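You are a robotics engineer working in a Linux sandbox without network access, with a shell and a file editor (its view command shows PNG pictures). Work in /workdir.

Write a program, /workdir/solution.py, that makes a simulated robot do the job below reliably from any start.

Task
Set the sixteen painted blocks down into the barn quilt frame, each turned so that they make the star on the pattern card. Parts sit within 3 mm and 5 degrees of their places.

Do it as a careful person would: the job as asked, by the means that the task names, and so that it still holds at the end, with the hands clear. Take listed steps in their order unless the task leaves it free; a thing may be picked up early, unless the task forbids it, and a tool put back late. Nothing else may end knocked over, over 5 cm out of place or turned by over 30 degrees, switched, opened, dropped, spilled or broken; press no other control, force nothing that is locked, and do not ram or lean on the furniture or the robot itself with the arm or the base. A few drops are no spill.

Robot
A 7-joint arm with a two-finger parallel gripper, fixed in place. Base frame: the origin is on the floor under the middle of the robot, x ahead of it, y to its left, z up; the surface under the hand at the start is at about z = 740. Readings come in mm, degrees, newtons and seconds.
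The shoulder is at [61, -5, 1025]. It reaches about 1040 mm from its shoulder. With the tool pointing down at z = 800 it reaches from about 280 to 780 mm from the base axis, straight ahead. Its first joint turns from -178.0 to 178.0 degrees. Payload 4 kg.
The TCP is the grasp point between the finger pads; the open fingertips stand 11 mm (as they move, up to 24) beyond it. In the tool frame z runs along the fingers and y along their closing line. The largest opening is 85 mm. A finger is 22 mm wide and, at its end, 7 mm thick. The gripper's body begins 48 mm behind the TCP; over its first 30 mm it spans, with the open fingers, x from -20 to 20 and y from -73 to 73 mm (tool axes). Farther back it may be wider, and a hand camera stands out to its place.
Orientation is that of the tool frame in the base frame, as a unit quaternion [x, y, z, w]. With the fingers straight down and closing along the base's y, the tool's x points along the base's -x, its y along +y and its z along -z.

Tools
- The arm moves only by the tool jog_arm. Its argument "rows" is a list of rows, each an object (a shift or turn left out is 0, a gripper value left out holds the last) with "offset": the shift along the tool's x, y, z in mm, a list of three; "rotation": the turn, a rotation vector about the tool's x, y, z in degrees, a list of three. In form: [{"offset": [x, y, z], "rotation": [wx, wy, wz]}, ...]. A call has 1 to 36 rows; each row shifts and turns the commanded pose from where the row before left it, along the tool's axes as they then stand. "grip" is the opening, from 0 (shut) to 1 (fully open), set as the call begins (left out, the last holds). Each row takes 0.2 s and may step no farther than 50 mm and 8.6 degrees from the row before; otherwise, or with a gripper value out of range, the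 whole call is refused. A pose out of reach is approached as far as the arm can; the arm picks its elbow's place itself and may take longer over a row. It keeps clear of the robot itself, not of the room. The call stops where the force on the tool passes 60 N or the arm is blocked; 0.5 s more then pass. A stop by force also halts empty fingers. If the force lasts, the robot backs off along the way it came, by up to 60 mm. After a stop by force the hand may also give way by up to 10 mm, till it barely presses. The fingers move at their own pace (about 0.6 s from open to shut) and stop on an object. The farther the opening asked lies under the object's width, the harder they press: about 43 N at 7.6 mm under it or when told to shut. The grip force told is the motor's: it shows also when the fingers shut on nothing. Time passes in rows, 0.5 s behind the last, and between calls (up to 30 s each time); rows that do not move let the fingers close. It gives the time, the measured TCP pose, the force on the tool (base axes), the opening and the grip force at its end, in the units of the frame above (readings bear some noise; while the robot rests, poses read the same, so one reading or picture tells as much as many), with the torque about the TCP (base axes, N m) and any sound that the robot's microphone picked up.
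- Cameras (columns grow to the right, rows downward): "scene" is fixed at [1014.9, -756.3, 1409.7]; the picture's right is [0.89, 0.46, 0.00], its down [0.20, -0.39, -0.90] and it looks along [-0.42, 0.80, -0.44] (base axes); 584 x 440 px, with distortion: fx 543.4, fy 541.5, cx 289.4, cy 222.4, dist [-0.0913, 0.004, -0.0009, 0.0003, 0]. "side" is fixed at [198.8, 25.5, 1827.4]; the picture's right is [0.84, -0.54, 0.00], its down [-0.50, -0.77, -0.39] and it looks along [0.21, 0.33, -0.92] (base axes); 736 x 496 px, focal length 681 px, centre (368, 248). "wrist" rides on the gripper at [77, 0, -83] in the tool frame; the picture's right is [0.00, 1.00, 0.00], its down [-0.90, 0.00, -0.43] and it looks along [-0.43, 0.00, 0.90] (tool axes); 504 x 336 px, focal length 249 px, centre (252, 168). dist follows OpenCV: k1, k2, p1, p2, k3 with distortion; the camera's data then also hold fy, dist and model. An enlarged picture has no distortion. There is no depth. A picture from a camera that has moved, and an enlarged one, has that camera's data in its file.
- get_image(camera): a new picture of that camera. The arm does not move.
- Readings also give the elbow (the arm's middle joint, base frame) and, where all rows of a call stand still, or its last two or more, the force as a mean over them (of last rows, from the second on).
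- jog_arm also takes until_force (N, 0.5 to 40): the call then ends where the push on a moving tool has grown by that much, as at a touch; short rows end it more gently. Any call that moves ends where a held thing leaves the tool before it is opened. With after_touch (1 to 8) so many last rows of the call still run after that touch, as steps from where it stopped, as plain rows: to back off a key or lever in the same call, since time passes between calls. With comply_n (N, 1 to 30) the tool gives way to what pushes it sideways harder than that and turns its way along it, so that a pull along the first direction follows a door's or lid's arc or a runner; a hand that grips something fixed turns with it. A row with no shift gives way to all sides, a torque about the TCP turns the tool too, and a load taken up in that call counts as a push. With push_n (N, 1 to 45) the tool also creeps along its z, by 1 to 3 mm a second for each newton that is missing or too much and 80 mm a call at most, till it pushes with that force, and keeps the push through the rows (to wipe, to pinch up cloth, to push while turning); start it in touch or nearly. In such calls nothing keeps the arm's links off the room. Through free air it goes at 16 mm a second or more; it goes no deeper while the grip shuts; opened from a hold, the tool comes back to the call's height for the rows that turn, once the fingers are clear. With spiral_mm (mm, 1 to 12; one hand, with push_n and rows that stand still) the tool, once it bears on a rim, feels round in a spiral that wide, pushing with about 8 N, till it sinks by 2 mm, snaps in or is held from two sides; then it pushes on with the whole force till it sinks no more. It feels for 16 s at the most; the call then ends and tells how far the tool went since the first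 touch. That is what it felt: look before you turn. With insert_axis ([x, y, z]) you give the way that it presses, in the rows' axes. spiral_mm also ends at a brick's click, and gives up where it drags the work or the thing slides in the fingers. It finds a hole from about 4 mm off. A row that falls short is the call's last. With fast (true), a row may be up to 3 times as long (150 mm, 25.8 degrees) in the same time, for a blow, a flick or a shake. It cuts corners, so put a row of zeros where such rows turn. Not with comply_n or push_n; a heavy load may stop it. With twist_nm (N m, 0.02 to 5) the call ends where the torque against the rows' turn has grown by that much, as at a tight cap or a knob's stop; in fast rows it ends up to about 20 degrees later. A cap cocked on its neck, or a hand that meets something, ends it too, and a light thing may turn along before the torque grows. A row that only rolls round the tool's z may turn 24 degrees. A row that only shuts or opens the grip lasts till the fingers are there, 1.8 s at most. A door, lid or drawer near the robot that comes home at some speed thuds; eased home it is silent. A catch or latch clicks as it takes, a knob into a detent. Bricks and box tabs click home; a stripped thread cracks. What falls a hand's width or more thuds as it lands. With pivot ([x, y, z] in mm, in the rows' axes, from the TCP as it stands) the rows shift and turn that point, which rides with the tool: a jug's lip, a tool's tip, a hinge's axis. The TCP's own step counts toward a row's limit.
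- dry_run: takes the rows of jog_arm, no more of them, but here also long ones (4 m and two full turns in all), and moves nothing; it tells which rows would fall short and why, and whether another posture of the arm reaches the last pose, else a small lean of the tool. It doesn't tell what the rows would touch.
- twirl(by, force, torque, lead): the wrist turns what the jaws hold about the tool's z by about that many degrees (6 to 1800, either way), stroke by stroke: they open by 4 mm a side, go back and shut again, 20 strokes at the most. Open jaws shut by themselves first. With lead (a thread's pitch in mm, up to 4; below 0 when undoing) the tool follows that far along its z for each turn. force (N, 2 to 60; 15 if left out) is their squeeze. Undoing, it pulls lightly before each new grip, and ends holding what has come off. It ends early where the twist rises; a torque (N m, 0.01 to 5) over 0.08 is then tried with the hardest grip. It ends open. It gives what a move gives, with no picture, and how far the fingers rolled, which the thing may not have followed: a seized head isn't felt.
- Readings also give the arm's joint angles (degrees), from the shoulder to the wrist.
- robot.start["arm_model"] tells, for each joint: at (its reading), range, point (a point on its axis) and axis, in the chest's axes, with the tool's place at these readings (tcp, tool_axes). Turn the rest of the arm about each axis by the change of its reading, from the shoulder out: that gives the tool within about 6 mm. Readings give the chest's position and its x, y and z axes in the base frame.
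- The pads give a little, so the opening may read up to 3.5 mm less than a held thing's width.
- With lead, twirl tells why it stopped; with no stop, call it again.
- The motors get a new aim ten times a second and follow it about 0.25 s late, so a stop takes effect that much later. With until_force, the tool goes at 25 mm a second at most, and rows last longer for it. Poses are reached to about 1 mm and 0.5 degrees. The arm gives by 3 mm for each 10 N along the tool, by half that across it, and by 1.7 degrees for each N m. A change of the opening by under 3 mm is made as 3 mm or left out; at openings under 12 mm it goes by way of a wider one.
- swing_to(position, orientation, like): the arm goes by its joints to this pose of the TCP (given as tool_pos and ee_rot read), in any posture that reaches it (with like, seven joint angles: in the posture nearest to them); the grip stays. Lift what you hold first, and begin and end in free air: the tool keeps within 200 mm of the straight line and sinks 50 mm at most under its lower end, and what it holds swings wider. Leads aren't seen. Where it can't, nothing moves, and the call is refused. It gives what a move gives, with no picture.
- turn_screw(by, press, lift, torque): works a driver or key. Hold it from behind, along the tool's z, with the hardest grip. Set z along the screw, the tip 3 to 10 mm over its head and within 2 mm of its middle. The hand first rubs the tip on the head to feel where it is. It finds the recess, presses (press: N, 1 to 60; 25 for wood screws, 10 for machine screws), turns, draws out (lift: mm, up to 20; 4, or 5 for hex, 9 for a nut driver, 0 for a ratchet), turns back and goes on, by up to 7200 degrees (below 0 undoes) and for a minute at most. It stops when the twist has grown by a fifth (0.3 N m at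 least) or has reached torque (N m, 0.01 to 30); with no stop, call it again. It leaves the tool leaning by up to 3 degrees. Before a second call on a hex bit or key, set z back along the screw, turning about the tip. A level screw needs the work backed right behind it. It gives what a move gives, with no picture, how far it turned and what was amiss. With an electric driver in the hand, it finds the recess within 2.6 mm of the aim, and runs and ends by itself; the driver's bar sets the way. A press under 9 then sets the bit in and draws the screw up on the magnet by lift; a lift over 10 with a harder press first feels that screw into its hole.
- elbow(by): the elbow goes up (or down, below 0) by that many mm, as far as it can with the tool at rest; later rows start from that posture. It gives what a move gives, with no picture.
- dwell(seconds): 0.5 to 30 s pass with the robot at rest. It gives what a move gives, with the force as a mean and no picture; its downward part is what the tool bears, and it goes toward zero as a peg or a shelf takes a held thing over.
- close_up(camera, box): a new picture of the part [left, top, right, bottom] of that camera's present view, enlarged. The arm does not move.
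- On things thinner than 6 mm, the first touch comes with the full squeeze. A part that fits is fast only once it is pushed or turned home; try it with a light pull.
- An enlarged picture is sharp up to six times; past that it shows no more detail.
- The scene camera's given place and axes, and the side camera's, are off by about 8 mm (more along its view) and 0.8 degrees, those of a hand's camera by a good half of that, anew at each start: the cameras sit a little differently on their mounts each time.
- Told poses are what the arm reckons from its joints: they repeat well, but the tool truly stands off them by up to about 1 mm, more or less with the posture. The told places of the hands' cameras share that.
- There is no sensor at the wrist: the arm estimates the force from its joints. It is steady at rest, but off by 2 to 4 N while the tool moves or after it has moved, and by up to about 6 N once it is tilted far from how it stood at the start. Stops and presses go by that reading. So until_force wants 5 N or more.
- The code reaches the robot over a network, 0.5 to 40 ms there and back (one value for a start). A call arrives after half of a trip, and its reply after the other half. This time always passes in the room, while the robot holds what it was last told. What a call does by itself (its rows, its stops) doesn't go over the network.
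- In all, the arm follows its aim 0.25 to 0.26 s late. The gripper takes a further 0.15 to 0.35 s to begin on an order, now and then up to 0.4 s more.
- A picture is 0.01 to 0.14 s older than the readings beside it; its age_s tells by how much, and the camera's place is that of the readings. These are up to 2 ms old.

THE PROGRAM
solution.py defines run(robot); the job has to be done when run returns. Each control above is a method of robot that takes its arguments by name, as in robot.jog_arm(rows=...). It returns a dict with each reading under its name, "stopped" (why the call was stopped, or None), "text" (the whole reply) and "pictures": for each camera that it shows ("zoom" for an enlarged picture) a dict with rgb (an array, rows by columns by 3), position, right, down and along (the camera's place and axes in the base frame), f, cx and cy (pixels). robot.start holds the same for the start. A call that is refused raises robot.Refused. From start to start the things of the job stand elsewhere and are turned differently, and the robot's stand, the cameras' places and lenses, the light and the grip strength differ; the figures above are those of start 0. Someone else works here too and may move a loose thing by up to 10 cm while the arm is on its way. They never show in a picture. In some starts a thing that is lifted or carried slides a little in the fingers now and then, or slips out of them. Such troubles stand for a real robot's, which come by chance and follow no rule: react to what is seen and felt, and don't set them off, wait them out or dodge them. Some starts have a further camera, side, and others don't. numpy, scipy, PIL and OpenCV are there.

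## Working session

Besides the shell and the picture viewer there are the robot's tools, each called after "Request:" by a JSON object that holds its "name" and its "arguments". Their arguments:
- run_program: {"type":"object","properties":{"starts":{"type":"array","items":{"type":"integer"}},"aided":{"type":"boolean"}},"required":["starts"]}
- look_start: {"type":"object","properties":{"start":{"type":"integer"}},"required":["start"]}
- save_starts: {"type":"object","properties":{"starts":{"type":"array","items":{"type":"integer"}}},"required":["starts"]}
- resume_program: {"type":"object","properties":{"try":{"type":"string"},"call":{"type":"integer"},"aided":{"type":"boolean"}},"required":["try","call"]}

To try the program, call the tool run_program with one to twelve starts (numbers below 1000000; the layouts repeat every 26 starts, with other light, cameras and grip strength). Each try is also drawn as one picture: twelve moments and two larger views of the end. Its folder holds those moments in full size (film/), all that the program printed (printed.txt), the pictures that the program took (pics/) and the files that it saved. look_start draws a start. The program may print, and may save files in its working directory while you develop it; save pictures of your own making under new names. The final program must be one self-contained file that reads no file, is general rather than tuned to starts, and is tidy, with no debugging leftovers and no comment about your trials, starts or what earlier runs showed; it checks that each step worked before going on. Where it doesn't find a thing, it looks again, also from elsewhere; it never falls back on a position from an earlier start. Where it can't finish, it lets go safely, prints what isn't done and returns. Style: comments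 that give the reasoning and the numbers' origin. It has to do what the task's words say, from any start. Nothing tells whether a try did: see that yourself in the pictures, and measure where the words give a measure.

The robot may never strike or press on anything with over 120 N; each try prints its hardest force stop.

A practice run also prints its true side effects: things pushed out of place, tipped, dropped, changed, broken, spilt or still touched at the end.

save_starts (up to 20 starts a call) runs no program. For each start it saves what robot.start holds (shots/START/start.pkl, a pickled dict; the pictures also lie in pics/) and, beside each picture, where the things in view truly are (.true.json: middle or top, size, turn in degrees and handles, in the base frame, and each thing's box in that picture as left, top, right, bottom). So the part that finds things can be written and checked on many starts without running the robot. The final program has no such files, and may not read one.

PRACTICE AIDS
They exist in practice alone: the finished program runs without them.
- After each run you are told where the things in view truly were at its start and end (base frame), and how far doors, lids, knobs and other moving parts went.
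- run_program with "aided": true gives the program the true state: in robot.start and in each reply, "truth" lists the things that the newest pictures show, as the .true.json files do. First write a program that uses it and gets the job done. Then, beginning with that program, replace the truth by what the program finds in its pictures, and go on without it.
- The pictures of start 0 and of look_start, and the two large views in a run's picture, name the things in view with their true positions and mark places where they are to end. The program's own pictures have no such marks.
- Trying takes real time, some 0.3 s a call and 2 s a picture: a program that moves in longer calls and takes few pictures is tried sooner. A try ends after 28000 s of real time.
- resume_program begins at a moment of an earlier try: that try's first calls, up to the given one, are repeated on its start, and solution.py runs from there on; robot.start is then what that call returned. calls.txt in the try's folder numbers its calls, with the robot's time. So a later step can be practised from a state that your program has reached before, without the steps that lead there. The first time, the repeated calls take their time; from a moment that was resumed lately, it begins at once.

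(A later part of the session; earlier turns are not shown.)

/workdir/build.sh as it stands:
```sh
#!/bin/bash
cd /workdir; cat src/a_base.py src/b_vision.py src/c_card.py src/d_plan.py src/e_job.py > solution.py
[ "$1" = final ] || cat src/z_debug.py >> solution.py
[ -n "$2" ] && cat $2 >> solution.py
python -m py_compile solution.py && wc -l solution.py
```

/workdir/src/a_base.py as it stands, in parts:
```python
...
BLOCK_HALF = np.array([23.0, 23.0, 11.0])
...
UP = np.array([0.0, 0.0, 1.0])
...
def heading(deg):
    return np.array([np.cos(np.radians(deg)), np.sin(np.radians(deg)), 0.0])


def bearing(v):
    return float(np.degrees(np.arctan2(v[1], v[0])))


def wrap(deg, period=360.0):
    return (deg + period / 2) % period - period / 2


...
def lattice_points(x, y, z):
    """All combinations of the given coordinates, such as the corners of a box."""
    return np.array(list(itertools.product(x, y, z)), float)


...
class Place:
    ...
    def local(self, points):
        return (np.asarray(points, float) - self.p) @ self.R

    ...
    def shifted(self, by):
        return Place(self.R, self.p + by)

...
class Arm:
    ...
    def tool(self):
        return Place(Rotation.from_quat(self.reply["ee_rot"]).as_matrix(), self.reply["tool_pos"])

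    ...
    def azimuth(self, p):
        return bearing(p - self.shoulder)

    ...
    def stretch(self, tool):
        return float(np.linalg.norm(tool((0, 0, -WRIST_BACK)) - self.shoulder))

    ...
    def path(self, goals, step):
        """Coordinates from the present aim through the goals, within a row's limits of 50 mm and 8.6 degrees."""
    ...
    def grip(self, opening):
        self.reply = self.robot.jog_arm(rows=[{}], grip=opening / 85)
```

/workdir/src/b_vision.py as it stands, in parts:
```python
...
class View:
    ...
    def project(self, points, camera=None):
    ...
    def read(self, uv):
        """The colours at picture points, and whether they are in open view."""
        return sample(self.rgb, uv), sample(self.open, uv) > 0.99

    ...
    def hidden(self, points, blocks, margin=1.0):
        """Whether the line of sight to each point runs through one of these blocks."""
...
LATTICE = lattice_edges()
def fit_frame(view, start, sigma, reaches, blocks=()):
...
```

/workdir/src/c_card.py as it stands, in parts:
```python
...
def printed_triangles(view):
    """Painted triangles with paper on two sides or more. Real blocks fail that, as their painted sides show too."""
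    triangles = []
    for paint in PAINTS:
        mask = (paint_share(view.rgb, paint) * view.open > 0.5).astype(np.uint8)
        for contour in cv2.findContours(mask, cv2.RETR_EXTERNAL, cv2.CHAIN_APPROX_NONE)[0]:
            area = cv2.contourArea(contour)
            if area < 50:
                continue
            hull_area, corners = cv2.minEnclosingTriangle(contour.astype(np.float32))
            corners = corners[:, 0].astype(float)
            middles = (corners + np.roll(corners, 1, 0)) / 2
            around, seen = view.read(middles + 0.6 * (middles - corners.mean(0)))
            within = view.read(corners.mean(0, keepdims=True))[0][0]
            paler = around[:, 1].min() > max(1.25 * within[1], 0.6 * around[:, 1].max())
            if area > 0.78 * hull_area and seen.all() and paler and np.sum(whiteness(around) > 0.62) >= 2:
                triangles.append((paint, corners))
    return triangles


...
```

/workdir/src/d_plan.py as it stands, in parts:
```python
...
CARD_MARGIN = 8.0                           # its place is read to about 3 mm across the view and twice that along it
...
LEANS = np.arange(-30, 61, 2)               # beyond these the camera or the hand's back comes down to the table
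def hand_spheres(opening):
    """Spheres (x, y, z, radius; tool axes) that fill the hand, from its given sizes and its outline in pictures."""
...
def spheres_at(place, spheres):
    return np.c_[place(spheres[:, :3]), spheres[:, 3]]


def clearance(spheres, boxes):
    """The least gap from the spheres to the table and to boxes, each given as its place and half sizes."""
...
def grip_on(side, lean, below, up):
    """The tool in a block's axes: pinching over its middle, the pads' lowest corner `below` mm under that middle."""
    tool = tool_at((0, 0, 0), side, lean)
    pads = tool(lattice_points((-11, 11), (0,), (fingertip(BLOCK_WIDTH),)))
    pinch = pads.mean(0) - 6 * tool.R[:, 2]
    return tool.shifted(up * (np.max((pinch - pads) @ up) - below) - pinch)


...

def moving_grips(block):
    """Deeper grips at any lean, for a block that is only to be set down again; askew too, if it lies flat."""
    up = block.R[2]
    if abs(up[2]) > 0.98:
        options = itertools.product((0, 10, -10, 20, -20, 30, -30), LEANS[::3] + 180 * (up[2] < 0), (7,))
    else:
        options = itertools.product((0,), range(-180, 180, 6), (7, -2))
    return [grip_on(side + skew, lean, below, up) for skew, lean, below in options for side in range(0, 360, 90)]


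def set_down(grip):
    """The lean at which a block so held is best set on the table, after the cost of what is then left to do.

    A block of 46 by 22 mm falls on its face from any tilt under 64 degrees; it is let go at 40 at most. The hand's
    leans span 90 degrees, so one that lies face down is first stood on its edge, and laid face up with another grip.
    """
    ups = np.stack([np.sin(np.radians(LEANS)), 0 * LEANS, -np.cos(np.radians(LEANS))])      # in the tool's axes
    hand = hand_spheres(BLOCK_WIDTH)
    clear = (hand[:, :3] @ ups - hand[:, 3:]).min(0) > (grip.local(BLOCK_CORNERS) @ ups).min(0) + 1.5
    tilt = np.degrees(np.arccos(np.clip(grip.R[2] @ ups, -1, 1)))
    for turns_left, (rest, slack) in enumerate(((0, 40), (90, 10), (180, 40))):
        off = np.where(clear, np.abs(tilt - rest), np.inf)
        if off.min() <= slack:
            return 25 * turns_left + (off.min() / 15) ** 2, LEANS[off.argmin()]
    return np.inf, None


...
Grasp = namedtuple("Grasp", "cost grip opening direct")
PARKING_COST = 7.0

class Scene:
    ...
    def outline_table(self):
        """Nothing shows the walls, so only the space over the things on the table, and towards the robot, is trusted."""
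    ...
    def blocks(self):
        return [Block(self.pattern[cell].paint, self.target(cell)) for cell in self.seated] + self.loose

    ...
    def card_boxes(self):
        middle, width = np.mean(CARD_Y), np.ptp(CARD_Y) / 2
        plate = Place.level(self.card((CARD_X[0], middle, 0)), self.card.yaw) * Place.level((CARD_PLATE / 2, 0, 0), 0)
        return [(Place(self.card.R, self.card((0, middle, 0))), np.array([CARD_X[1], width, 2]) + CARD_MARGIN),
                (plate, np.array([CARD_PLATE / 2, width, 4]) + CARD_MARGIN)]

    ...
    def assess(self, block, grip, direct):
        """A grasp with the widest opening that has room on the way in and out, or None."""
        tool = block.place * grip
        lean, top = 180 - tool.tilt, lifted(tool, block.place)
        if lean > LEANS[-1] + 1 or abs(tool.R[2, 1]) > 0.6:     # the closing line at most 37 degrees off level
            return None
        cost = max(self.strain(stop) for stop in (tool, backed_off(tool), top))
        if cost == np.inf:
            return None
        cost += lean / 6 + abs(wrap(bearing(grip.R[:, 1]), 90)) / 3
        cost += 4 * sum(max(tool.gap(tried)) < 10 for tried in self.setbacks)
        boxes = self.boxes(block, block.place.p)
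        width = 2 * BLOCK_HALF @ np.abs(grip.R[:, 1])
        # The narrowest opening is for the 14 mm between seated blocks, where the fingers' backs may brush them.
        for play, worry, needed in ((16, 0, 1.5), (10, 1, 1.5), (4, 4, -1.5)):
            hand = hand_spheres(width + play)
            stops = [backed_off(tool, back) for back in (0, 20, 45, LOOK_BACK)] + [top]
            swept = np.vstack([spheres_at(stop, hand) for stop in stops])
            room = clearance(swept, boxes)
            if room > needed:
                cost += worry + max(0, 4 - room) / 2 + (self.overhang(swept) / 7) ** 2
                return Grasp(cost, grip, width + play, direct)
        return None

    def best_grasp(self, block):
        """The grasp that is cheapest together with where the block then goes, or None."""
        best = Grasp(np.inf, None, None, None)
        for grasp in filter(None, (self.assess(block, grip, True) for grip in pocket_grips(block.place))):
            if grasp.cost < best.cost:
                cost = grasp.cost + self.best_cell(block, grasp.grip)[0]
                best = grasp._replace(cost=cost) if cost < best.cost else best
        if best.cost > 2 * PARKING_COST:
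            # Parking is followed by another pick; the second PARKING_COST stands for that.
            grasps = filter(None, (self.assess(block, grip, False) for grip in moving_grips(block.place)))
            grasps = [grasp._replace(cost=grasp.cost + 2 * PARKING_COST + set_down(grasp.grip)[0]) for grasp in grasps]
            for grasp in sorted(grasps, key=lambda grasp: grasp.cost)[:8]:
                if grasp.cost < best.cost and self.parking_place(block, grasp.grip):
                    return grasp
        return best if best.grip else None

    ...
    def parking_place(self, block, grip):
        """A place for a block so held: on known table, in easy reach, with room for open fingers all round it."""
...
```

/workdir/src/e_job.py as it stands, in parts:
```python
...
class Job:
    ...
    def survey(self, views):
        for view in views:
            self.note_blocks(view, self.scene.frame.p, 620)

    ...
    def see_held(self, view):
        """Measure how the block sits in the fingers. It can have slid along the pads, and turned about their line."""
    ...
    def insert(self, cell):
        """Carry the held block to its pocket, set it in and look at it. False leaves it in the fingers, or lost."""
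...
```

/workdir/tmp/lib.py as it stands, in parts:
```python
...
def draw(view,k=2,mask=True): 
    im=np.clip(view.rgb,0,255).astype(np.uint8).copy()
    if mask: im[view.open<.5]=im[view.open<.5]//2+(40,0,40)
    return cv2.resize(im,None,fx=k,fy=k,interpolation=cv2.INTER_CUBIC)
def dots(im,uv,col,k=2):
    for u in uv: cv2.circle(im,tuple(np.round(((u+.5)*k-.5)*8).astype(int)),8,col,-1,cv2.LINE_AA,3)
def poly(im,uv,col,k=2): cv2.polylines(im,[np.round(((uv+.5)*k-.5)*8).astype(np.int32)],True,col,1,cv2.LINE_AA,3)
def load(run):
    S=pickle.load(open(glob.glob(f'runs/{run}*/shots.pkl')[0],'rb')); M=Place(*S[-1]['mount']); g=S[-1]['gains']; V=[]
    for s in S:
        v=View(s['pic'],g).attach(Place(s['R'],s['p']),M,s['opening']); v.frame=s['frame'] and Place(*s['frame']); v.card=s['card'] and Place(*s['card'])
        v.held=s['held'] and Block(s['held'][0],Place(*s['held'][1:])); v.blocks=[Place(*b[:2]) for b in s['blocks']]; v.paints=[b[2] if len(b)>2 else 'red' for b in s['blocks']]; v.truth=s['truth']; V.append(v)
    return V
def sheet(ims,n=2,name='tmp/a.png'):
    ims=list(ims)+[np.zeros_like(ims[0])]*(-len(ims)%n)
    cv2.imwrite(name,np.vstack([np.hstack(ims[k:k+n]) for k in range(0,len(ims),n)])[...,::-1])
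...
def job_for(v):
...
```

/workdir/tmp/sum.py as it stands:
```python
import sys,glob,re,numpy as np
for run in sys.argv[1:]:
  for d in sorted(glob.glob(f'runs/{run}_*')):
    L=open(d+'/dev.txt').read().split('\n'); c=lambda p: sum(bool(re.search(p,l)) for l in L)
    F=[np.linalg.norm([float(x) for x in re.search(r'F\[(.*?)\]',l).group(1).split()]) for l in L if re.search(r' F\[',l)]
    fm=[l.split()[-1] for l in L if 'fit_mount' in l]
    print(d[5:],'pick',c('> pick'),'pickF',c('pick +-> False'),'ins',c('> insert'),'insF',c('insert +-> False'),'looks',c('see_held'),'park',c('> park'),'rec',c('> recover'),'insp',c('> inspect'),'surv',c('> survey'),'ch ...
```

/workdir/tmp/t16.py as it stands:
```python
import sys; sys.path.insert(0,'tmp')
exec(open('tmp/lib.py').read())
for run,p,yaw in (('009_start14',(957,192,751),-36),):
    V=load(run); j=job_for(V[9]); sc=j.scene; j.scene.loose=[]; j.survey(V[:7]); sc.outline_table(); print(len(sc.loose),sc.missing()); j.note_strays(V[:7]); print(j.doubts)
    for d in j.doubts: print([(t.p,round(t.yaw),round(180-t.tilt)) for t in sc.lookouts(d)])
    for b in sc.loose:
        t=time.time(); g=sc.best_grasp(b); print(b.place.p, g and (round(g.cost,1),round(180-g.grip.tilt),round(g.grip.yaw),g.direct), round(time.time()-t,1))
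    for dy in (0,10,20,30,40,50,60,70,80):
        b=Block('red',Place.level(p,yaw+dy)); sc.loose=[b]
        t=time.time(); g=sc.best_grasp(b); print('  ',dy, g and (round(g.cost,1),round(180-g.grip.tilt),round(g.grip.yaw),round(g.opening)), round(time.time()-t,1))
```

```bash
cd /workdir && cat > tmp/t17.py <<'EOF'
import sys; sys.path.insert(0,'tmp')
exec(open('tmp/lib.py').read())
V=load('009_start14'); j=job_for(V[9]); sc=j.scene; j.scene.loose=[]; j.survey(V[:7]); sc.outline_table()
b=[b for b in sc.loose if b.place.p[0]>950][0]; sc.loose=[b]
pl=sc.card_boxes()[1][0]
print(b.place.yaw, 'card yaw',sc.card.yaw,'tilt',sc.card.tilt, 'foot',sc.card((-150,0,0)), 'plate local',pl.local(b.place.p),'az',j.arm.azimuth(b.place.p))
for side in range(-60,61,10):
    o=[]
    for lean in (36,42,48,54,60):
        g=grip_on(round((side+j.arm.azimuth(b.place.p)-b.place.yaw)/10)*10,lean,7,UP); t=b.place*g; w=2*BLOCK_HALF@abs(g.R[:,1]); h=spheres_at(t,hand_spheres(w+10))
        bx=sc.card_boxes()
        o.append('%d:%d c%.0f/%.0f'%(lean,j.arm.stretch(t),clearance(h+(0,0,0,0),bx[:1]),clearance(h,bx[1:])))
    print(round(t.yaw),round(wrap(g.yaw,90)),o)
ims=[]
for k in (0,1,7):
    v=V[k]; im=draw(v,3,False)
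    for P,h in sc.card_boxes():
        c=P(lattice_points(*[(-x,x) for x in h-CARD_MARGIN]))
        for a,bb in ((0,1),(0,2),(0,4),(1,3),(1,5),(2,3),(2,6),(3,7),(4,5),(4,6),(5,7),(6,7)): poly(im,v.project(c[[a,bb]]),(255,0,255),3)
    u=(v.project(b.place.p)*3).astype(int); x0=int(np.clip(u[0]-250,0,1012)); y0=int(np.clip(u[1]-300,0,508)); ims.append(im[y0:y0+500,x0:x0+500])
sheet(ims,3)
EOF
python tmp/t17.py
```

```text
144.85917307145306 card yaw 41.85948002326696 tilt 60.035856514794155 foot [783.6  315.5  746.95] plate local [ -27.14 -270.38    3.99] az 12.097068205526941
-45 -10 ['36:830 c-34/8', '42:821 c-38/8', '48:814 c-43/8', '54:810 c-48/7', '60:808 c-54/2']
-35 0 ['36:800 c-30/7', '42:787 c-32/7', '48:776 c-34/7', '54:768 c-31/6', '60:763 c-35/1']
-25 10 ['36:774 c-29/8', '42:757 c-33/8', '48:742 c-32/8', '54:730 c-30/7', '60:722 c-28/2']
-15 20 ['36:753 c-33/10', '42:732 c-32/9', '48:713 c-32/9', '54:699 c-33/8', '60:688 c-33/3']
-5 30 ['36:737 c-29/9', '42:713 c-30/8', '48:693 c-31/6', '54:676 c-31/5', '60:663 c-30/4']
5 40 ['36:729 c-28/6', '42:703 c-26/5', '48:681 c-25/4', '54:662 c-24/2', '60:648 c-24/1']
15 -40 ['36:727 c-25/4', '42:701 c-27/4', '48:679 c-28/3', '54:660 c-29/2', '60:645 c-29/0']
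25 -30 ['36:733 c-28/4', '42:708 c-29/3', '48:686 c-27/2', '54:668 c-26/2', '60:655 c-26/1']
35 -20 ['36:745 c-22/4', '42:723 c-21/4', '48:703 c-20/4', '54:687 c-19/3', '60:675 c-18/2']
45 -10 ['36:764 c-13/7', '42:745 c-12/7', '48:728 c-10/7', '54:715 c-10/7', '60:706 c-9/4']
55 0 ['36:788 c-3/7', '42:773 c-1/7', '48:760 c1/7', '54:750 c2/7', '60:744 c2/6']
65 10 ['36:816 c4/8', '42:805 c7/8', '48:797 c8/8', '54:791 c8/8', '60:787 c7/7']
75 20 ['36:848 c10/10', '42:841 c9/9', '48:837 c9/9', '54:835 c9/9', '60:834 c8/8']
```

View /workdir/tmp/a.png

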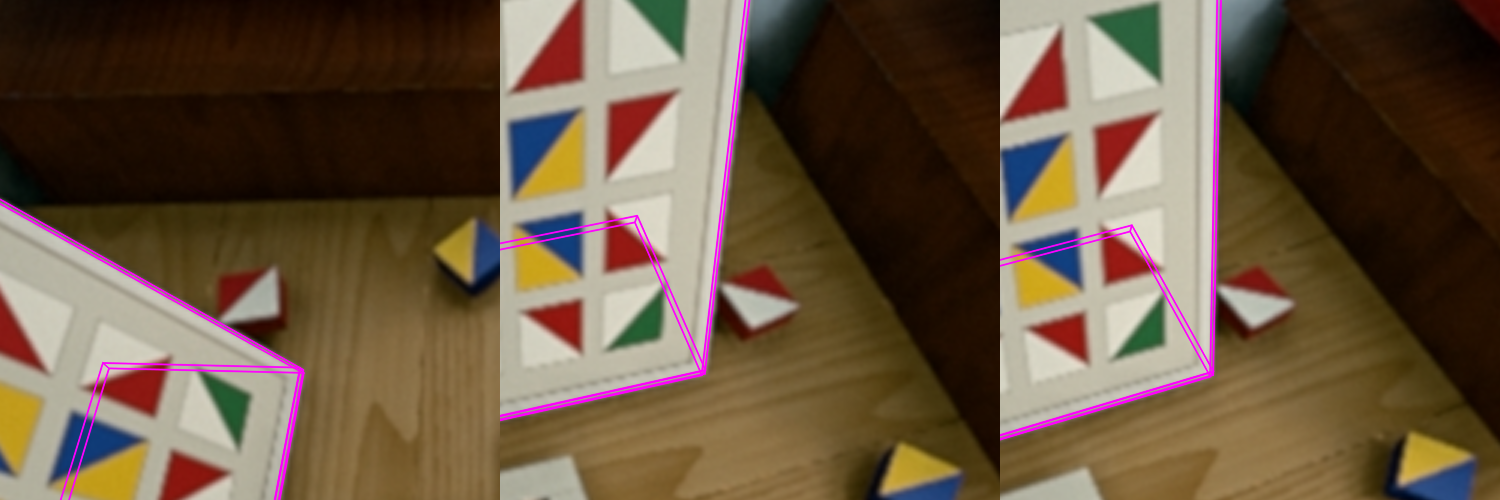

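```bash
cd /workdir && python - <<'EOF'
s=open('src/d_plan.py').read()
old=s[s.index('def moving_grips'):s.index('def set_down')]
new='''def moving_grips(block):
    """Deeper grips at any lean, for a block that is only to be set down again.

    One that lies flat may also be taken askew, or by its near end, which gains reach and room beside the card.
    """
    up = block.R[2]
    if abs(up[2]) < 0.98:
        return [grip_on(side, lean, below, up)
                for side, lean, below in itertools.product(range(0, 360, 90), range(-180, 180, 6), (7, -2))]
    return [grip_on(side, lean + 180 * (up[2] < 0), 7, up).shifted(-short * np.sign(up[2]) * heading(side))
            for side, lean, short in itertools.product(range(0, 360, 5), LEANS[::3], (0, 13))
            if abs(wrap(side, 90)) <= 30]


'''
s=s.replace(old,new)
s=s.replace("cost += lean / 6 + abs(wrap(bearing(grip.R[:, 1]), 90)) / 3\n","skew, off_middle = abs(wrap(bearing(grip.R[:, 1]), 90)), abs(grip.local((0, 0, 0))[0])\n        cost += lean / 6 + skew / 3 + max(0, off_middle - 5) / 2\n")
open('src/d_plan.py','w').write(s)
EOF
python tmp/t16.py | sed 's/np.float64//g' | tail -14; python - <<'EOF'
import sys; sys.path.insert(0,'/workdir/tmp'); import os; os.chdir('/workdir')
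exec(open('tmp/lib.py').read())
for l in (-30,0,18,36,54,60):
    print(l,[ (g.local((0,0,0)), set_down(g)) for g in (grip_on(0,l,7,UP),grip_on(0,l,7,UP).shifted((-13,0,0)))])
EOF
```

```text
[308.97 625.98 751.  ] ((4.0), 12, 0, True) 0.0
[957.91 192.55 751.  ] ((31.3), 60, -95, False) 0.4
[642.88  62.7  751.  ] ((0.0), 0, 90, True) 0.0
[ 700.07 -102.52  751.  ] ((6.0), 12, -90, True) 0.0
[709.15  -0.25 751.  ] ((0.0), 0, 180, True) 0.0
   0 ((29.8), 60, 85, 66) 0.4
   10 ((33.1), 60, 75, 72) 0.4
   20 ((37.6), 60, 65, 77) 0.4
   30 None 0.5
   40 None 0.6
   50 ((39.3), 54, 30, 67) 0.4
   60 ((36.2), 54, 20, 63) 0.4
   70 ((32.9), 54, 10, 57) 0.4
   80 ((29.2), 54, 0, 50) 0.4
-30 [(array([ 1.85,  0.  , 19.28]), (np.float64(0.0), np.int64(-30))), (array([13.11,  0.  , 12.78]), (np.float64(0.0), np.int64(-30)))]
0 [(array([ 0.  ,  0.  , 15.08]), (np.float64(0.0), np.int64(0))), (array([13.  ,  0.  , 15.08]), (np.float64(0.0), np.int64(0)))]
18 [(array([-0.65,  0.  , 18.09]), (np.float64(0.0), np.int64(18))), (array([11.71,  0.  , 22.1 ]), (np.float64(0.0), np.int64(18)))]
36 [(array([-2.54,  0.  , 19.58]), (np.float64(6.47937279141104e-15), np.int64(36))), (array([ 7.98,  0.  , 27.22]), (np.float64(6.47937279141104e-15), np.int64(36)))]
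54 [(array([-4.39,  0.  , 19.27]), (np.float64(0.0), np.int64(54))), (array([ 3.25,  0.  , 29.79]), (np.float64(0.0), np.int64(54)))]
60 [(array([-4.79,  0.  , 18.85]), (np.float64(0.0), np.int64(60))), (array([ 1.71,  0.  , 30.1 ]), (np.float64(0.0), np.int64(60)))]
```

```bash
cd /workdir && python - <<'EOF'
s=open('src/d_plan.py').read()
old=s[s.index('def moving_grips'):s.index('def set_down')]
new='''def moving_grips(block):
    """Deeper grips at any lean, each after its cost, for a block that is only to be set down again.

    One that lies flat may also be taken askew, or 13 mm nearer its end, which gains reach and room beside the card.
    """
    up = block.R[2]
    if abs(up[2]) < 0.98:
        return [(1.0 * (below < 0), grip_on(side, lean, below, up))
                for side, lean, below in itertools.product(range(0, 360, 90), range(-180, 180, 6), (7, -2))]
    return [(abs(wrap(side, 90)) / 3 + short / 4,
             grip_on(side, lean + 180 * (up[2] < 0), 7, up).shifted(-short * np.sign(up[2]) * heading(side)))
            for side, lean, short in itertools.product(range(0, 360, 5), LEANS[::3], (0, 13))
            if abs(wrap(side, 90)) <= 30]


'''
s=s.replace(old,new)
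s=s.replace("""skew, off_middle = abs(wrap(bearing(grip.R[:, 1]), 90)), abs(grip.local((0, 0, 0))[0])
        cost += lean / 6 + skew / 3 + max(0, off_middle - 5) / 2
        cost += 4 * sum""","cost += lean / 6 + 4 * sum")
old=s[s.index("        if best.cost > 2 * PARKING_COST:"):s.index("        return best if best.grip else None")]
new='''        if best.cost > PARKING_COST:
            grasps = [grasp._replace(cost=grasp.cost + cost + PARKING_COST + set_down(grip)[0])
                      for cost, grip in moving_grips(block.place) if (grasp := self.assess(block, grip, False))]
            for grasp in sorted(grasps, key=lambda grasp: grasp.cost)[:8]:
                if grasp.cost < best.cost and self.parking_place(block, grasp.grip):
                    return grasp
'''
s=s.replace(old,new).replace("PARKING_COST = 7.0","PARKING_COST = 12.0")
open('src/d_plan.py','w').write(s)
EOF
python --version; ./build.sh dev
```

```text
Python 3.13.15
1551 solution.py
```

Request:
{"name": "run_program", "arguments": {"starts": [14,8]}}

```text
start 14: the program ran to its end; ended at 656 s after 478 calls; force stops 0; side effects: none; picture: runs/010_start14/film.png
truly, at the start (base frame, mm): barn quilt frame middle [571.0, 272.0, 750.0], turned -47.0 degrees; quilt block middle [861.0, 44.0, 751.0], turned 179.0 degrees; quilt block middle [710.0, 0.0, 751.0], turned -27.0 degrees; quilt block middle [249.0, 291.0, 751.0], turned -52.0 degrees; quilt block middle [701.0, -102.0, 751.0], turned -22.0 degrees; quilt block middle [395.0, 172.0, 751.0], turned 157.0 degrees; quilt block middle [257.0, 556.0, 751.0], turned -111.0 degrees; quilt block middle [512.0, 46.0, 751.0], turned -113.0 degrees; quilt block middle [509.0, 601.0, 751.0], turned -20.0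 degrees; quilt block middle [638.0, -50.0, 751.0], turned -42.0 degrees; quilt block middle [957.0, 192.0, 751.0], turned -36.0 degrees; quilt block middle [705.0, 118.0, 751.0], turned -129.0 degrees; quilt block middle [373.0, 453.0, 751.0], turned -104.0 degrees; quilt block middle [465.0, 503.0, 751.0], turned -101.0 degrees; quilt block middle [216.0, 468.0, 751.0], turned -141.0 degrees; quilt block middle [310.0, 625.0, 751.0], turned 137.0 degrees
truly, at the end (base frame, mm): barn quilt frame middle [571.0, 271.0, 750.0], turned -47.0 degrees; quilt block middle [572.0, 314.0, 765.0], turned 133.0 degrees; quilt block middle [613.0, 270.0, 765.0], turned 43.0 degrees; quilt block middle [569.0, 229.0, 765.0], turned -47.0 degrees; quilt block middle [529.0, 272.0, 765.0], turned -137.0 degrees; quilt block middle [617.0, 354.0, 765.0], turned 133.0 degrees; quilt block middle [525.0, 188.0, 765.0], turned -47.0 degrees; quilt block middle [532.0, 357.0, 765.0], turned -47.0 degrees; quilt block middle [610.0, 184.0, 765.0], turned 133.0 degrees; quilt block middle [484.0, 232.0, 765.0], turned 43.0 degrees; quilt block middle [655.0, 225.0, 765.0], turned 43.0 degrees; quilt block middle [657.0, 310.0, 765.0], turned -137.0 degrees; quilt block middle [488.0, 316.0, 765.0], turned -137.0 degrees; quilt block middle [566.0, 144.0, 765.0], turned -138.0 degrees; quilt block middle [699.0, 266.0, 765.0], turned -47.0 degrees; quilt block middle [576.0, 398.0, 765.0], turned 43.0 degrees
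seated 16 loose 0 t 656.5 shots 127

start 8: the program crashed; ended at 45 s after 17 calls; force stops 0; side effects: none; picture: runs/010_start8/film.png
truly, at the start (base frame, mm): barn quilt frame middle [496.0, 391.0, 750.0], turned -43.0 degrees; quilt block middle [491.0, 129.0, 751.0], turned -159.0 degrees; quilt block middle [617.0, 62.0, 751.0], turned 176.0 degrees; quilt block middle [288.0, 475.0, 751.0], turned -62.0 degrees; quilt block middle [654.0, -19.0, 751.0], turned 112.0 degrees; quilt block middle [197.0, 586.0, 751.0], turned 52.0 degrees; quilt block middle [208.0, 429.0, 751.0], turned 90.0 degrees; quilt block middle [781.0, 89.0, 751.0], turned -135.0 degrees; quilt block middle [509.0, 813.0, 751.0], turned 95.0 degrees; quilt block middle [639.0, 174.0, 751.0], turned -71.0 degrees; quilt block middle [846.0, 197.0, 751.0], turned 13.0 degrees; quilt block middle [681.0, 277.0, 751.0], turned -168.0 degrees; quilt block middle [412.0, 580.0, 751.0], turned 105.0 degrees; quilt block middle [469.0, 724.0, 751.0], turned 127.0 degrees; quilt block middle [294.0, 316.0, 751.0], turned -138.0 degrees; quilt block middle [324.0, 634.0, 751.0], turned 170.0 degrees
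truly, at the end (base frame, mm): barn quilt frame middle [496.0, 391.0, 750.0], turned -43.0 degrees; quilt block middle [491.0, 129.0, 751.0], turned -159.0 degrees; quilt block middle [617.0, 62.0, 751.0], turned 176.0 degrees; quilt block middle [288.0, 475.0, 751.0], turned -62.0 degrees; quilt block middle [654.0, -19.0, 751.0], turned 112.0 degrees; quilt block middle [197.0, 586.0, 751.0], turned 52.0 degrees; quilt block middle [208.0, 429.0, 751.0], turned 90.0 degrees; quilt block middle [781.0, 89.0, 751.0], turned -135.0 degrees; quilt block middle [509.0, 813.0, 751.0], turned 95.0 degrees; quilt block middle [639.0, 174.0, 751.0], turned -71.0 degrees; quilt block middle [846.0, 197.0, 751.0], turned 13.0 degrees; quilt block middle [681.0, 277.0, 751.0], turned -168.0 degrees; quilt block middle [412.0, 580.0, 751.0], turned 105.0 degrees; quilt block middle [469.0, 724.0, 751.0], turned 127.0 degrees; quilt block middle [294.0, 316.0, 751.0], turned -138.0 degrees; quilt block middle [324.0, 634.0, 751.0], turned 170.0 degrees
seated 0 loose 0 t 45.4 shots 7
Traceback (most recent call last):
  File "solution.py", line 1525, in run
    _run(robot)
    ~~~~^^^^^^^
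  File "solution.py", line 1468, in run
    job.work()
    ~~~~~~~~^^
  File "solution.py", line 1431, in work
    self.find_card(views[:3])
    ~~~~~~~~~~~~~~^^^^^^^^^^^
  File "solution.py", line 1496, in g
    r = f(self, *a, **k)
  File "solution.py", line 1116, in find_card
    reading = next(filter(None, map(read_card, views)), None)
  File "solution.py", line 681, in read_card
    triangles = printed_triangles(view)
  File "solution.py", line 666, in printed_triangles
    corners = corners[:, 0].astype(float)
              ~~~~~~~^^^^^^
TypeError: 'NoneType' object is not subscriptable
```

```bash
cd /workdir && python - <<'EOF'
s=open('src/c_card.py').read()
s=s.replace("""            if area < 50:
                continue
            hull_area, corners = cv2.minEnclosingTriangle(contour.astype(np.float32))
""","""            if area < 50:
                continue
            hull_area, corners = cv2.minEnclosingTriangle(contour.astype(np.float32))
            if corners is None or not np.isfinite(corners).all():
                continue
""")
open('src/c_card.py','w').write(s)
EOF
python tmp/sum.py 010 2>/dev/null; grep -v "^  move.*True\|shot\|track_frame\|see_held\|  grip\|True  *\(cpu.*\)\?$" runs/010_start14/dev.txt | sed -E 's/ j\[[^]]*\]//' | cut -c1-220 | grep -v "^> insert\|note_blocks.*, 40\] -> \[[a-z]\|note_blocks.*, 140\] -> \[[a-z]" | tail -n +14 | head -120
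```

```text
010_start14 pick 27 pickF 1 ins 25 insF 9 looks 37 park 8 rec 3 insp 4 surv 1 chk 1 follow 23 left 3 mvF 6 via 0 noroute 0 swing 1 Fmax 10 cal ['0.21'] seated 16 loose 0 t 656.5 shots 127
010_start8 pick 0 pickF 0 ins 0 insF 0 looks 0 park 0 rec 0 insp 0 surv 0 chk 0 follow 0 left 0 mvF 0 via 0 noroute 0 swing 0 Fmax 3 cal ['0.21'] 
    corners = corners[:, 0].astype(float)
              ~~~~~~~^^^^^^
TypeError: 'NoneType' object is not subscriptable
  swing [P([ 571.3  271.6 1130. ] y23.6 t54.0)] -> None t51 err[-0.1 -0.3  0.1] F[ 2.5 -1.5  0.6] w85.3   
  find_card [[view, view, view]] -> None [P([839.4 364.9 877.3] y41.6 t59.7), P([571.3 271.6 761.9] y43.0 t0.0), P([ 75.9   4.1 -83.3] y90.1 t25.3)][1. 1. 1.] 
> survey [[view, view, view, view, view, view, view]]
  note_blocks [[571.3 271.6 761.9], 620] -> [red:P([637.8 -50.6 751. ] y138.0 t0.0), green:P([643.2  62.4 751. ] y-56.7 t0.0), red:P([703.7 116.9 751. ] y52.0 t0.0), red:P([511.9  46.1 751. ] y64.7 t0.0), blue:P([ 700.7 
  note_blocks [[571.3 271.6 761.9], 620] -> [red:P([510.1 602.5 751. ] y160.7 t0.0), red:P([957.  191.8 751. ] y147.5 t0.0), blue:P([861.7  43.4 751. ] y-1.5 t0.0)]  cpu1.9
  note_blocks [[571.3 271.6 761.9], 620] -> [green:P([215.7 468.9 751. ] y39.1 t0.0), green:P([465.1 503.3 751. ] y80.0 t0.0), red:P([371.6 453.4 751. ] y76.0 t0.0), red:P([509.3 602.1 751. ] y161.6 t0.0), red:P([255.8 5
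  note_blocks [[571.3 271.6 761.9], 620] -> [red:P([638.1 -51.3 751. ] y137.2 t0.0), red:P([511.7  45.  751. ] y67.5 t0.0), red:P([705.1 117.1 751. ] y51.0 t0.0), blue:P([862.1  43.6 751. ] y-1.5 t0.0)]  cpu1.9
  note_blocks [[571.3 271.6 761.9], 620] -> [red:P([705.7 116.8 751. ] y50.5 t0.0), red:P([511.6  44.9 751. ] y67.5 t0.0)]  cpu1.9
  note_blocks [[571.3 271.6 761.9], 620] -> [red:P([511.   45.8 751. ] y67.3 t0.0), red:P([371.4 454.1 751. ] y76.0 t0.0), blue:P([247.4 291.1 751. ] y129.2 t0.0), red:P([509. 603. 751.] y160.8 t0.0)]  cpu1.9
  note_blocks [[571.3 271.6 761.9], 620] -> [red:P([372.2 453.6 751. ] y75.8 t0.0)]  cpu1.8
  survey  -> None  cpu14.2
  note_strays [[view, view, view, view, view, view, view]] -> None [[378.7 164.8 751. ]] 
> inspect [[378.7 164.8 751. ]]
  note_blocks [[378.7 164.8 751. ], 170] -> [red:P([511.7  44.9 751. ] y67.3 t0.0), red:P([395.1 171.6 751. ] y-23.2 t0.0), blue:P([248.2 291.  751. ] y128.9 t0.0)]  
  inspect  -> None  
> pick [red:P([511.7  44.9 751. ] y67.3 t0.0), G(c0.0 P([ 0.   0.  22.1] y-90.0 t0.0) o62 d1)]
> pick [green:P([215.7 468.9 751. ] y39.1 t0.0), G(c2.3 P([ 0.   0.  22.1] y-90.0 t0.0) o62 d1)]
  move [P([698.2 267.3 787.2] y42.6 t1.3)] -> False t99 err[ 0.4 -0.3  5.3] F[-2.2 -3.2  6.9] w46.0   
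  feel_down [] -> None t102 err F[ 0.4 -1.7  0.2] w46.0 stopped in row 1: it sank and bears again, or is held from two sides; the commanded pose is now the measured one t: 101.6 | tool_pos: [697.6, 267.1, 787.1] | ee_rot
> pick [red:P([395.1 171.6 751. ] y-23.2 t0.0), G(c0.1 P([ 0.   0.  22.1] y90.0 t0.0) o62 d1)]
> pick [red:P([372.2 453.6 751. ] y75.8 t0.0), G(c0.0 P([ 0.   0.  22.1] y0.0 t0.0) o62 d1)]
> pick [blue:P([248.2 291.  751. ] y128.9 t0.0), G(c0.0 P([ 0.   0.  22.1] y-90.0 t0.0) o62 d1)]
  move [P([569.  228.4 786.5] y42.6 t1.2)] -> False t152 err[-0.  -0.3  5.4] F[-3.6 -4.8  7.8] w46.0   
  feel_down [] -> None t161 err F[-0.8 -3.7  0. ] w46.0 stopped in row 1: it sank and bears again, or is held from two sides; the commanded pose is now the measured one t: 160.6 | tool_pos: [568.6, 229.0, 786.9] | ee_rot
> pick [red:P([638.1 -51.3 751. ] y137.2 t0.0), G(c0.1 P([ 0.   0.  22.1] y180.0 t0.0) o62 d1)]
  move [P([485.2 231.5 823.1] y42.7 t0.1)] -> False t175 err[-0.6 -0.1 -0.1] F[-0.2 -1.4  0.4] w34.0 stopped in row 11: the held thing left the tool; the commanded pose is now the measured one  
  insert  -> False  
> recover []
  recover  -> None  
> inspect [[484.3 231.6 800.9]]
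  note_blocks [[484.3 231.6 800.9], 170] -> []  
  note_blocks [[484.3 231.6 800.9], 170] -> []  
  note_blocks [[484.3 231.6 800.9], 170] -> []  
> note_tumbled [[view, view, view], [484.3 231.6 800.9]]
  fit_tumbled 3 P([493.7 213.4 772.7] y-143.8 t4.2) tilt 4 area 981
  refit [red:P([493.7 213.4 772.7] y-143.8 t4.2)] -> red:P([494.  212.1 772.6] y-143.6 t3.7)  
  refit [red:P([493.7 213.4 772.7] y-143.8 t4.2)] -> red:P([493.7 212.4 772.6] y-143.1 t4.6)  
  refit [red:P([493.7 213.4 772.7] y-143.8 t4.2)] -> red:P([494.1 212.3 774.1] y-143.0 t1.0)  
  note_tumbled  -> None  cpu0.8
  inspect  -> None  cpu1.4
> pick [red:P([493.7 213.4 772.7] y-143.8 t4.2), G(c0.4 P([-1.7  0.  22.9] y180.0 t6.0) o62 d1)]
  note_blocks [[493.7 213.4 772.7], 140] -> []  
  refit [red:P([493.7 213.4 772.7] y-143.8 t4.2)] -> red:P([493.5 212.3 772.3] y-143.6 t2.0)  
> pick [green:P([643.2  62.4 751. ] y-56.7 t0.0), G(c0.0 P([ 0.   0.  22.1] y90.0 t0.0) o62 d1)]
> pick [red:P([255.8 557.2 751. ] y69.5 t0.0), G(c1.8 P([-0.  -1.7 22.9] y-90.0 t6.0) o62 d1)]
> pick [green:P([465.9 502.6 751. ] y79.1 t0.0), G(c0.0 P([ 0.   0.  22.1] y0.0 t0.0) o62 d1)]
> pick [blue:P([ 700.5 -102.4  751. ] y157.9 t0.0), G(c6.2 P([-0.  -3.3 23.2] y-90.0 t12.0) o62 d1)]
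> pick [blue:P([710.   -0.7 751. ] y153.0 t0.0), G(c0.0 P([ 0.   0.  22.1] y180.0 t0.0) o62 d1)]
> pick [red:P([704.8 117.5 751. ] y50.4 t0.0), G(c0.1 P([ 0.   0.  22.1] y0.0 t0.0) o62 d1)]
> pick [green:P([310.1 625.9 751. ] y-42.4 t0.0), G(c7.9 P([ 5.  -0.  22.8] y180.0 t18.0) o62 d1)]
> pick [red:P([509. 603. 751.] y160.8 t0.0), G(c6.3 P([ 0.   3.3 23.2] y90.0 t12.0) o62 d1)]
> pick [blue:P([862.1  43.6 751. ] y-1.5 t0.0), G(c5.9 P([-5.   0.  22.8] y0.0 t18.0) o62 d1)]
> pick [red:P([957.  191.8 751. ] y147.5 t0.0), G(c30.9 P([ 4.7 26.5 13.6] y-100.0 t60.0) o69 d0)]
> park []
  note_blocks [[690.8  71.1 751.1], 70] -> [red:P([691.8  72.3 751. ] y103.6 t0.0)]  
> pick [red:P([691.8  72.3 751. ] y103.6 t0.0), G(c0.6 P([ 0.   0.  22.1] y180.0 t0.0) o62 d1)]
> follow_frame [view]
  spot_frame 0.3 P([526.8 231.1 761. ] y42.0 t0.0)
  follow_frame  -> P([571.7 270.7 761.8] y42.8 t0.1)  
> follow_frame [view]
  spot_frame 0.3 P([527.7 230.7 761. ] y42.0 t0.0)
  follow_frame  -> P([570.8 271.  761.5] y42.7 t0.1)  
> follow_frame [view]
  spot_frame 0.3 P([526.8 231.  761. ] y42.0 t0.0)
  follow_frame  -> P([571.3 271.1 761.8] y42.8 t0.1)  
  insert  -> False  cpu1.0
> park []
  note_blocks [[431.3 411.1 751.4], 70] -> [red:P([432.  411.3 751. ] y-131.5 t0.0)]  
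> pick [red:P([432.  411.3 751. ] y-131.5 t0.0), G(c0.0 P([ 0.   0.  22.1] y180.0 t0.0) o62 d1)]
  move [P([654.3 225.1 822.9] y42.9 t0.1)] -> False t447 err[-105.1   87.3    0.2] F[-2.  -0.6 -0.9] w34.0 stopped in row 5: the held thing left the tool; the commanded pose is now the measured one  
  insert  -> False  
> recover []
  recover  -> None  
> inspect [[549.4 312.8 801.2]]
  note_blocks [[549.4 312.8 801.2], 170] -> []  
  note_blocks [[549.4 312.8 801.2], 170] -> []  
  note_blocks [[549.4 312.8 801.2], 170] -> []  
> note_tumbled [[view, view, view], [549.4 312.8 801.2]]
  fit_tumbled 3 P([500.3 347.8 788.1] y-137.9 t2.1) tilt 2 area 1065
  refit [red:P([500.3 347.8 788.1] y-137.9 t2.1)] -> red:P([500.7 348.1 787. ] y-136.6 t3.0)  
  refit [red:P([500.3 347.8 788.1] y-137.9 t2.1)] -> red:P([500.3 349.1 785.7] y-136.9 t0.4)  
  refit [red:P([500.3 347.8 788.1] y-137.9 t2.1)] -> red:P([500.3 348.6 788.5] y-136.7 t1.2)  
  note_tumbled  -> None  cpu0.9
  inspect  -> None  cpu1.4
> pick [red:P([500.3 347.8 788.1] y-137.9 t2.1), G(c0.4 P([ 0.   0.  22.1] y180.0 t0.0) o62 d1)]
  note_blocks [[500.3 347.8 788.1], 140] -> []  
  refit [red:P([500.3 347.8 788.1] y-137.9 t2.1)] -> red:P([500.9 347.8 788. ] y-136.8 t3.9)  
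> follow_frame [view]
  spot_frame 0.3 P([527.3 231.1 761. ] y42.0 t0.0)
  follow_frame  -> P([571.1 270.8 761.6] y42.7 t0.0)  
> follow_frame [view]
  spot_frame 0.31 P([527.1 230.8 761. ] y42.0 t0.0)
  follow_frame  -> P([571.2 270.8 761.8] y42.7 t0.1)  
> follow_frame [view]
  spot_frame 0.3 P([527.2 230.8 761. ] y42.0 t0.0)
  follow_frame  -> P([570.9 270.8 761.6] y42.8 t0.0)  
  insert  -> False  cpu1.1
> park []
  note_blocks [[430.9 410.8 751.3], 70] -> [red:P([431.7 410.2 751. ] y-132.0 t0.0)]  
> pick [red:P([431.7 410.2 751. ] y-132.0 t0.0), G(c0.0 P([ 0.   0.  22.1] y180.0 t0.0) o62 d1)]
> follow_frame [view]
  spot_frame 0.3 P([526.9 230.8 761. ] y42.0 t0.0)
  follow_frame  -> P([571.5 271.2 761.9] y42.7 t0.1)  
> follow_frame [view]
  spot_frame 0.3 P([527.5 231.2 761. ] y42.0 t0.0)
  follow_frame  -> P([571.3 270.9 761.6] y42.8 t0.0)  
> follow_frame [view]
  spot_frame 0.29 P([527.3 230.9 761. ] y42.0 t0.0)
  follow_frame  -> P([571.5 271.3 761.7] y42.8 t0.1)  
  insert  -> False  cpu1.0
> park []
  note_blocks [[431.5 411.3 751.3], 70] -> [red:P([431.4 411.1 751. ] y-131.6 t0.0)]  
> pick [red:P([431.4 411.1 751. ] y-131.6 t0.0), G(c0.0 P([ 0.   0.  22.1] y180.0 t0.0) o62 d1)]
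> follow_frame [view]
  spot_frame 0.3 P([527.5 231.3 761. ] y42.0 t0.0)
  follow_frame  -> P([571.3 271.  761.7] y42.8 t0.1)  
> follow_frame [view]
  spot_frame 0.3 P([527.3 231.  761. ] y42.0 t0.0)
  follow_frame  -> P([571.5 271.1 761.6] y42.8 t0.0)  
> follow_frame [view]
```

```bash
cd /workdir && grep -B3 "track_frame.*None" runs/010_start14/dev.txt | grep shot | head -5 | tr '\n' ' '; cat > tmp/t18.py <<'EOF'
import sys; sys.path.insert(0,'tmp')
exec(open('tmp/lib.py').read())
V=load('010_start14'); ims=[]; o=[]
for k,v in enumerate(V):
    if not v.held or v.tool.p[2]>900: continue
    j=job_for(v); j.held=v.held; b=j.see_held(v)
    ff=fit_frame(v,v.frame,(3,3,1,.2,.2,1),(6,3,2),[x.place for x in j.scene.blocks()]+[b])
    o.append('%d:%.2f/%d'%(len(j.scene.seated),ff.share,len(ff.matches[0])))
    if ff.share<.42 and not ims:
        im=draw(v,2); dots(im,ff.matches[1],(0,255,255))
        P,A,I=LATTICE; keep=(np.sum((ff.place.local(v.camera.p)-P)*I,1)>0)&~v.hidden(ff.place(P+I),[x.place for x in j.scene.blocks()]+[b],.3)
        im2=draw(v,2); dots(im2,v.project(ff.place(P[keep])),(255,0,255)); ims=[im[:,150:900],im2[:,150:900]]
print(o); sheet(ims,2)
EOF
python tmp/t18.py
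```

```text
  shot 61   shot 63   shot 65   shot 73   shot 75 ['0:0.86/115', '1:0.92/85', '2:0.87/104', '3:0.92/119', '4:0.87/132', '5:0.81/106', '6:0.73/75', '7:0.70/90', '8:0.71/65', '9:0.78/115', '10:0.67/86', '11:0.71/71', '12:0.73/62', '13:0.64/48', '14:0.52/79', '15:0.41/30', '15:0.36/30', '15:0.38/31', '15:0.40/36', '15:0.42/32', '15:0.39/31', '15:0.35/30', '15:0.37/31', '15:0.38/32', '15:0.37/30', '15:0.37/30', '15:0.36/30', '15:0.42/33', '15:0.37/30', '15:0.37/30', '15:0.36/31', '15:0.37/30', '15:0.38/31', '15:0.42/31', '15:0.37/30', '15:0.38/31', '15:0.74/69']
```

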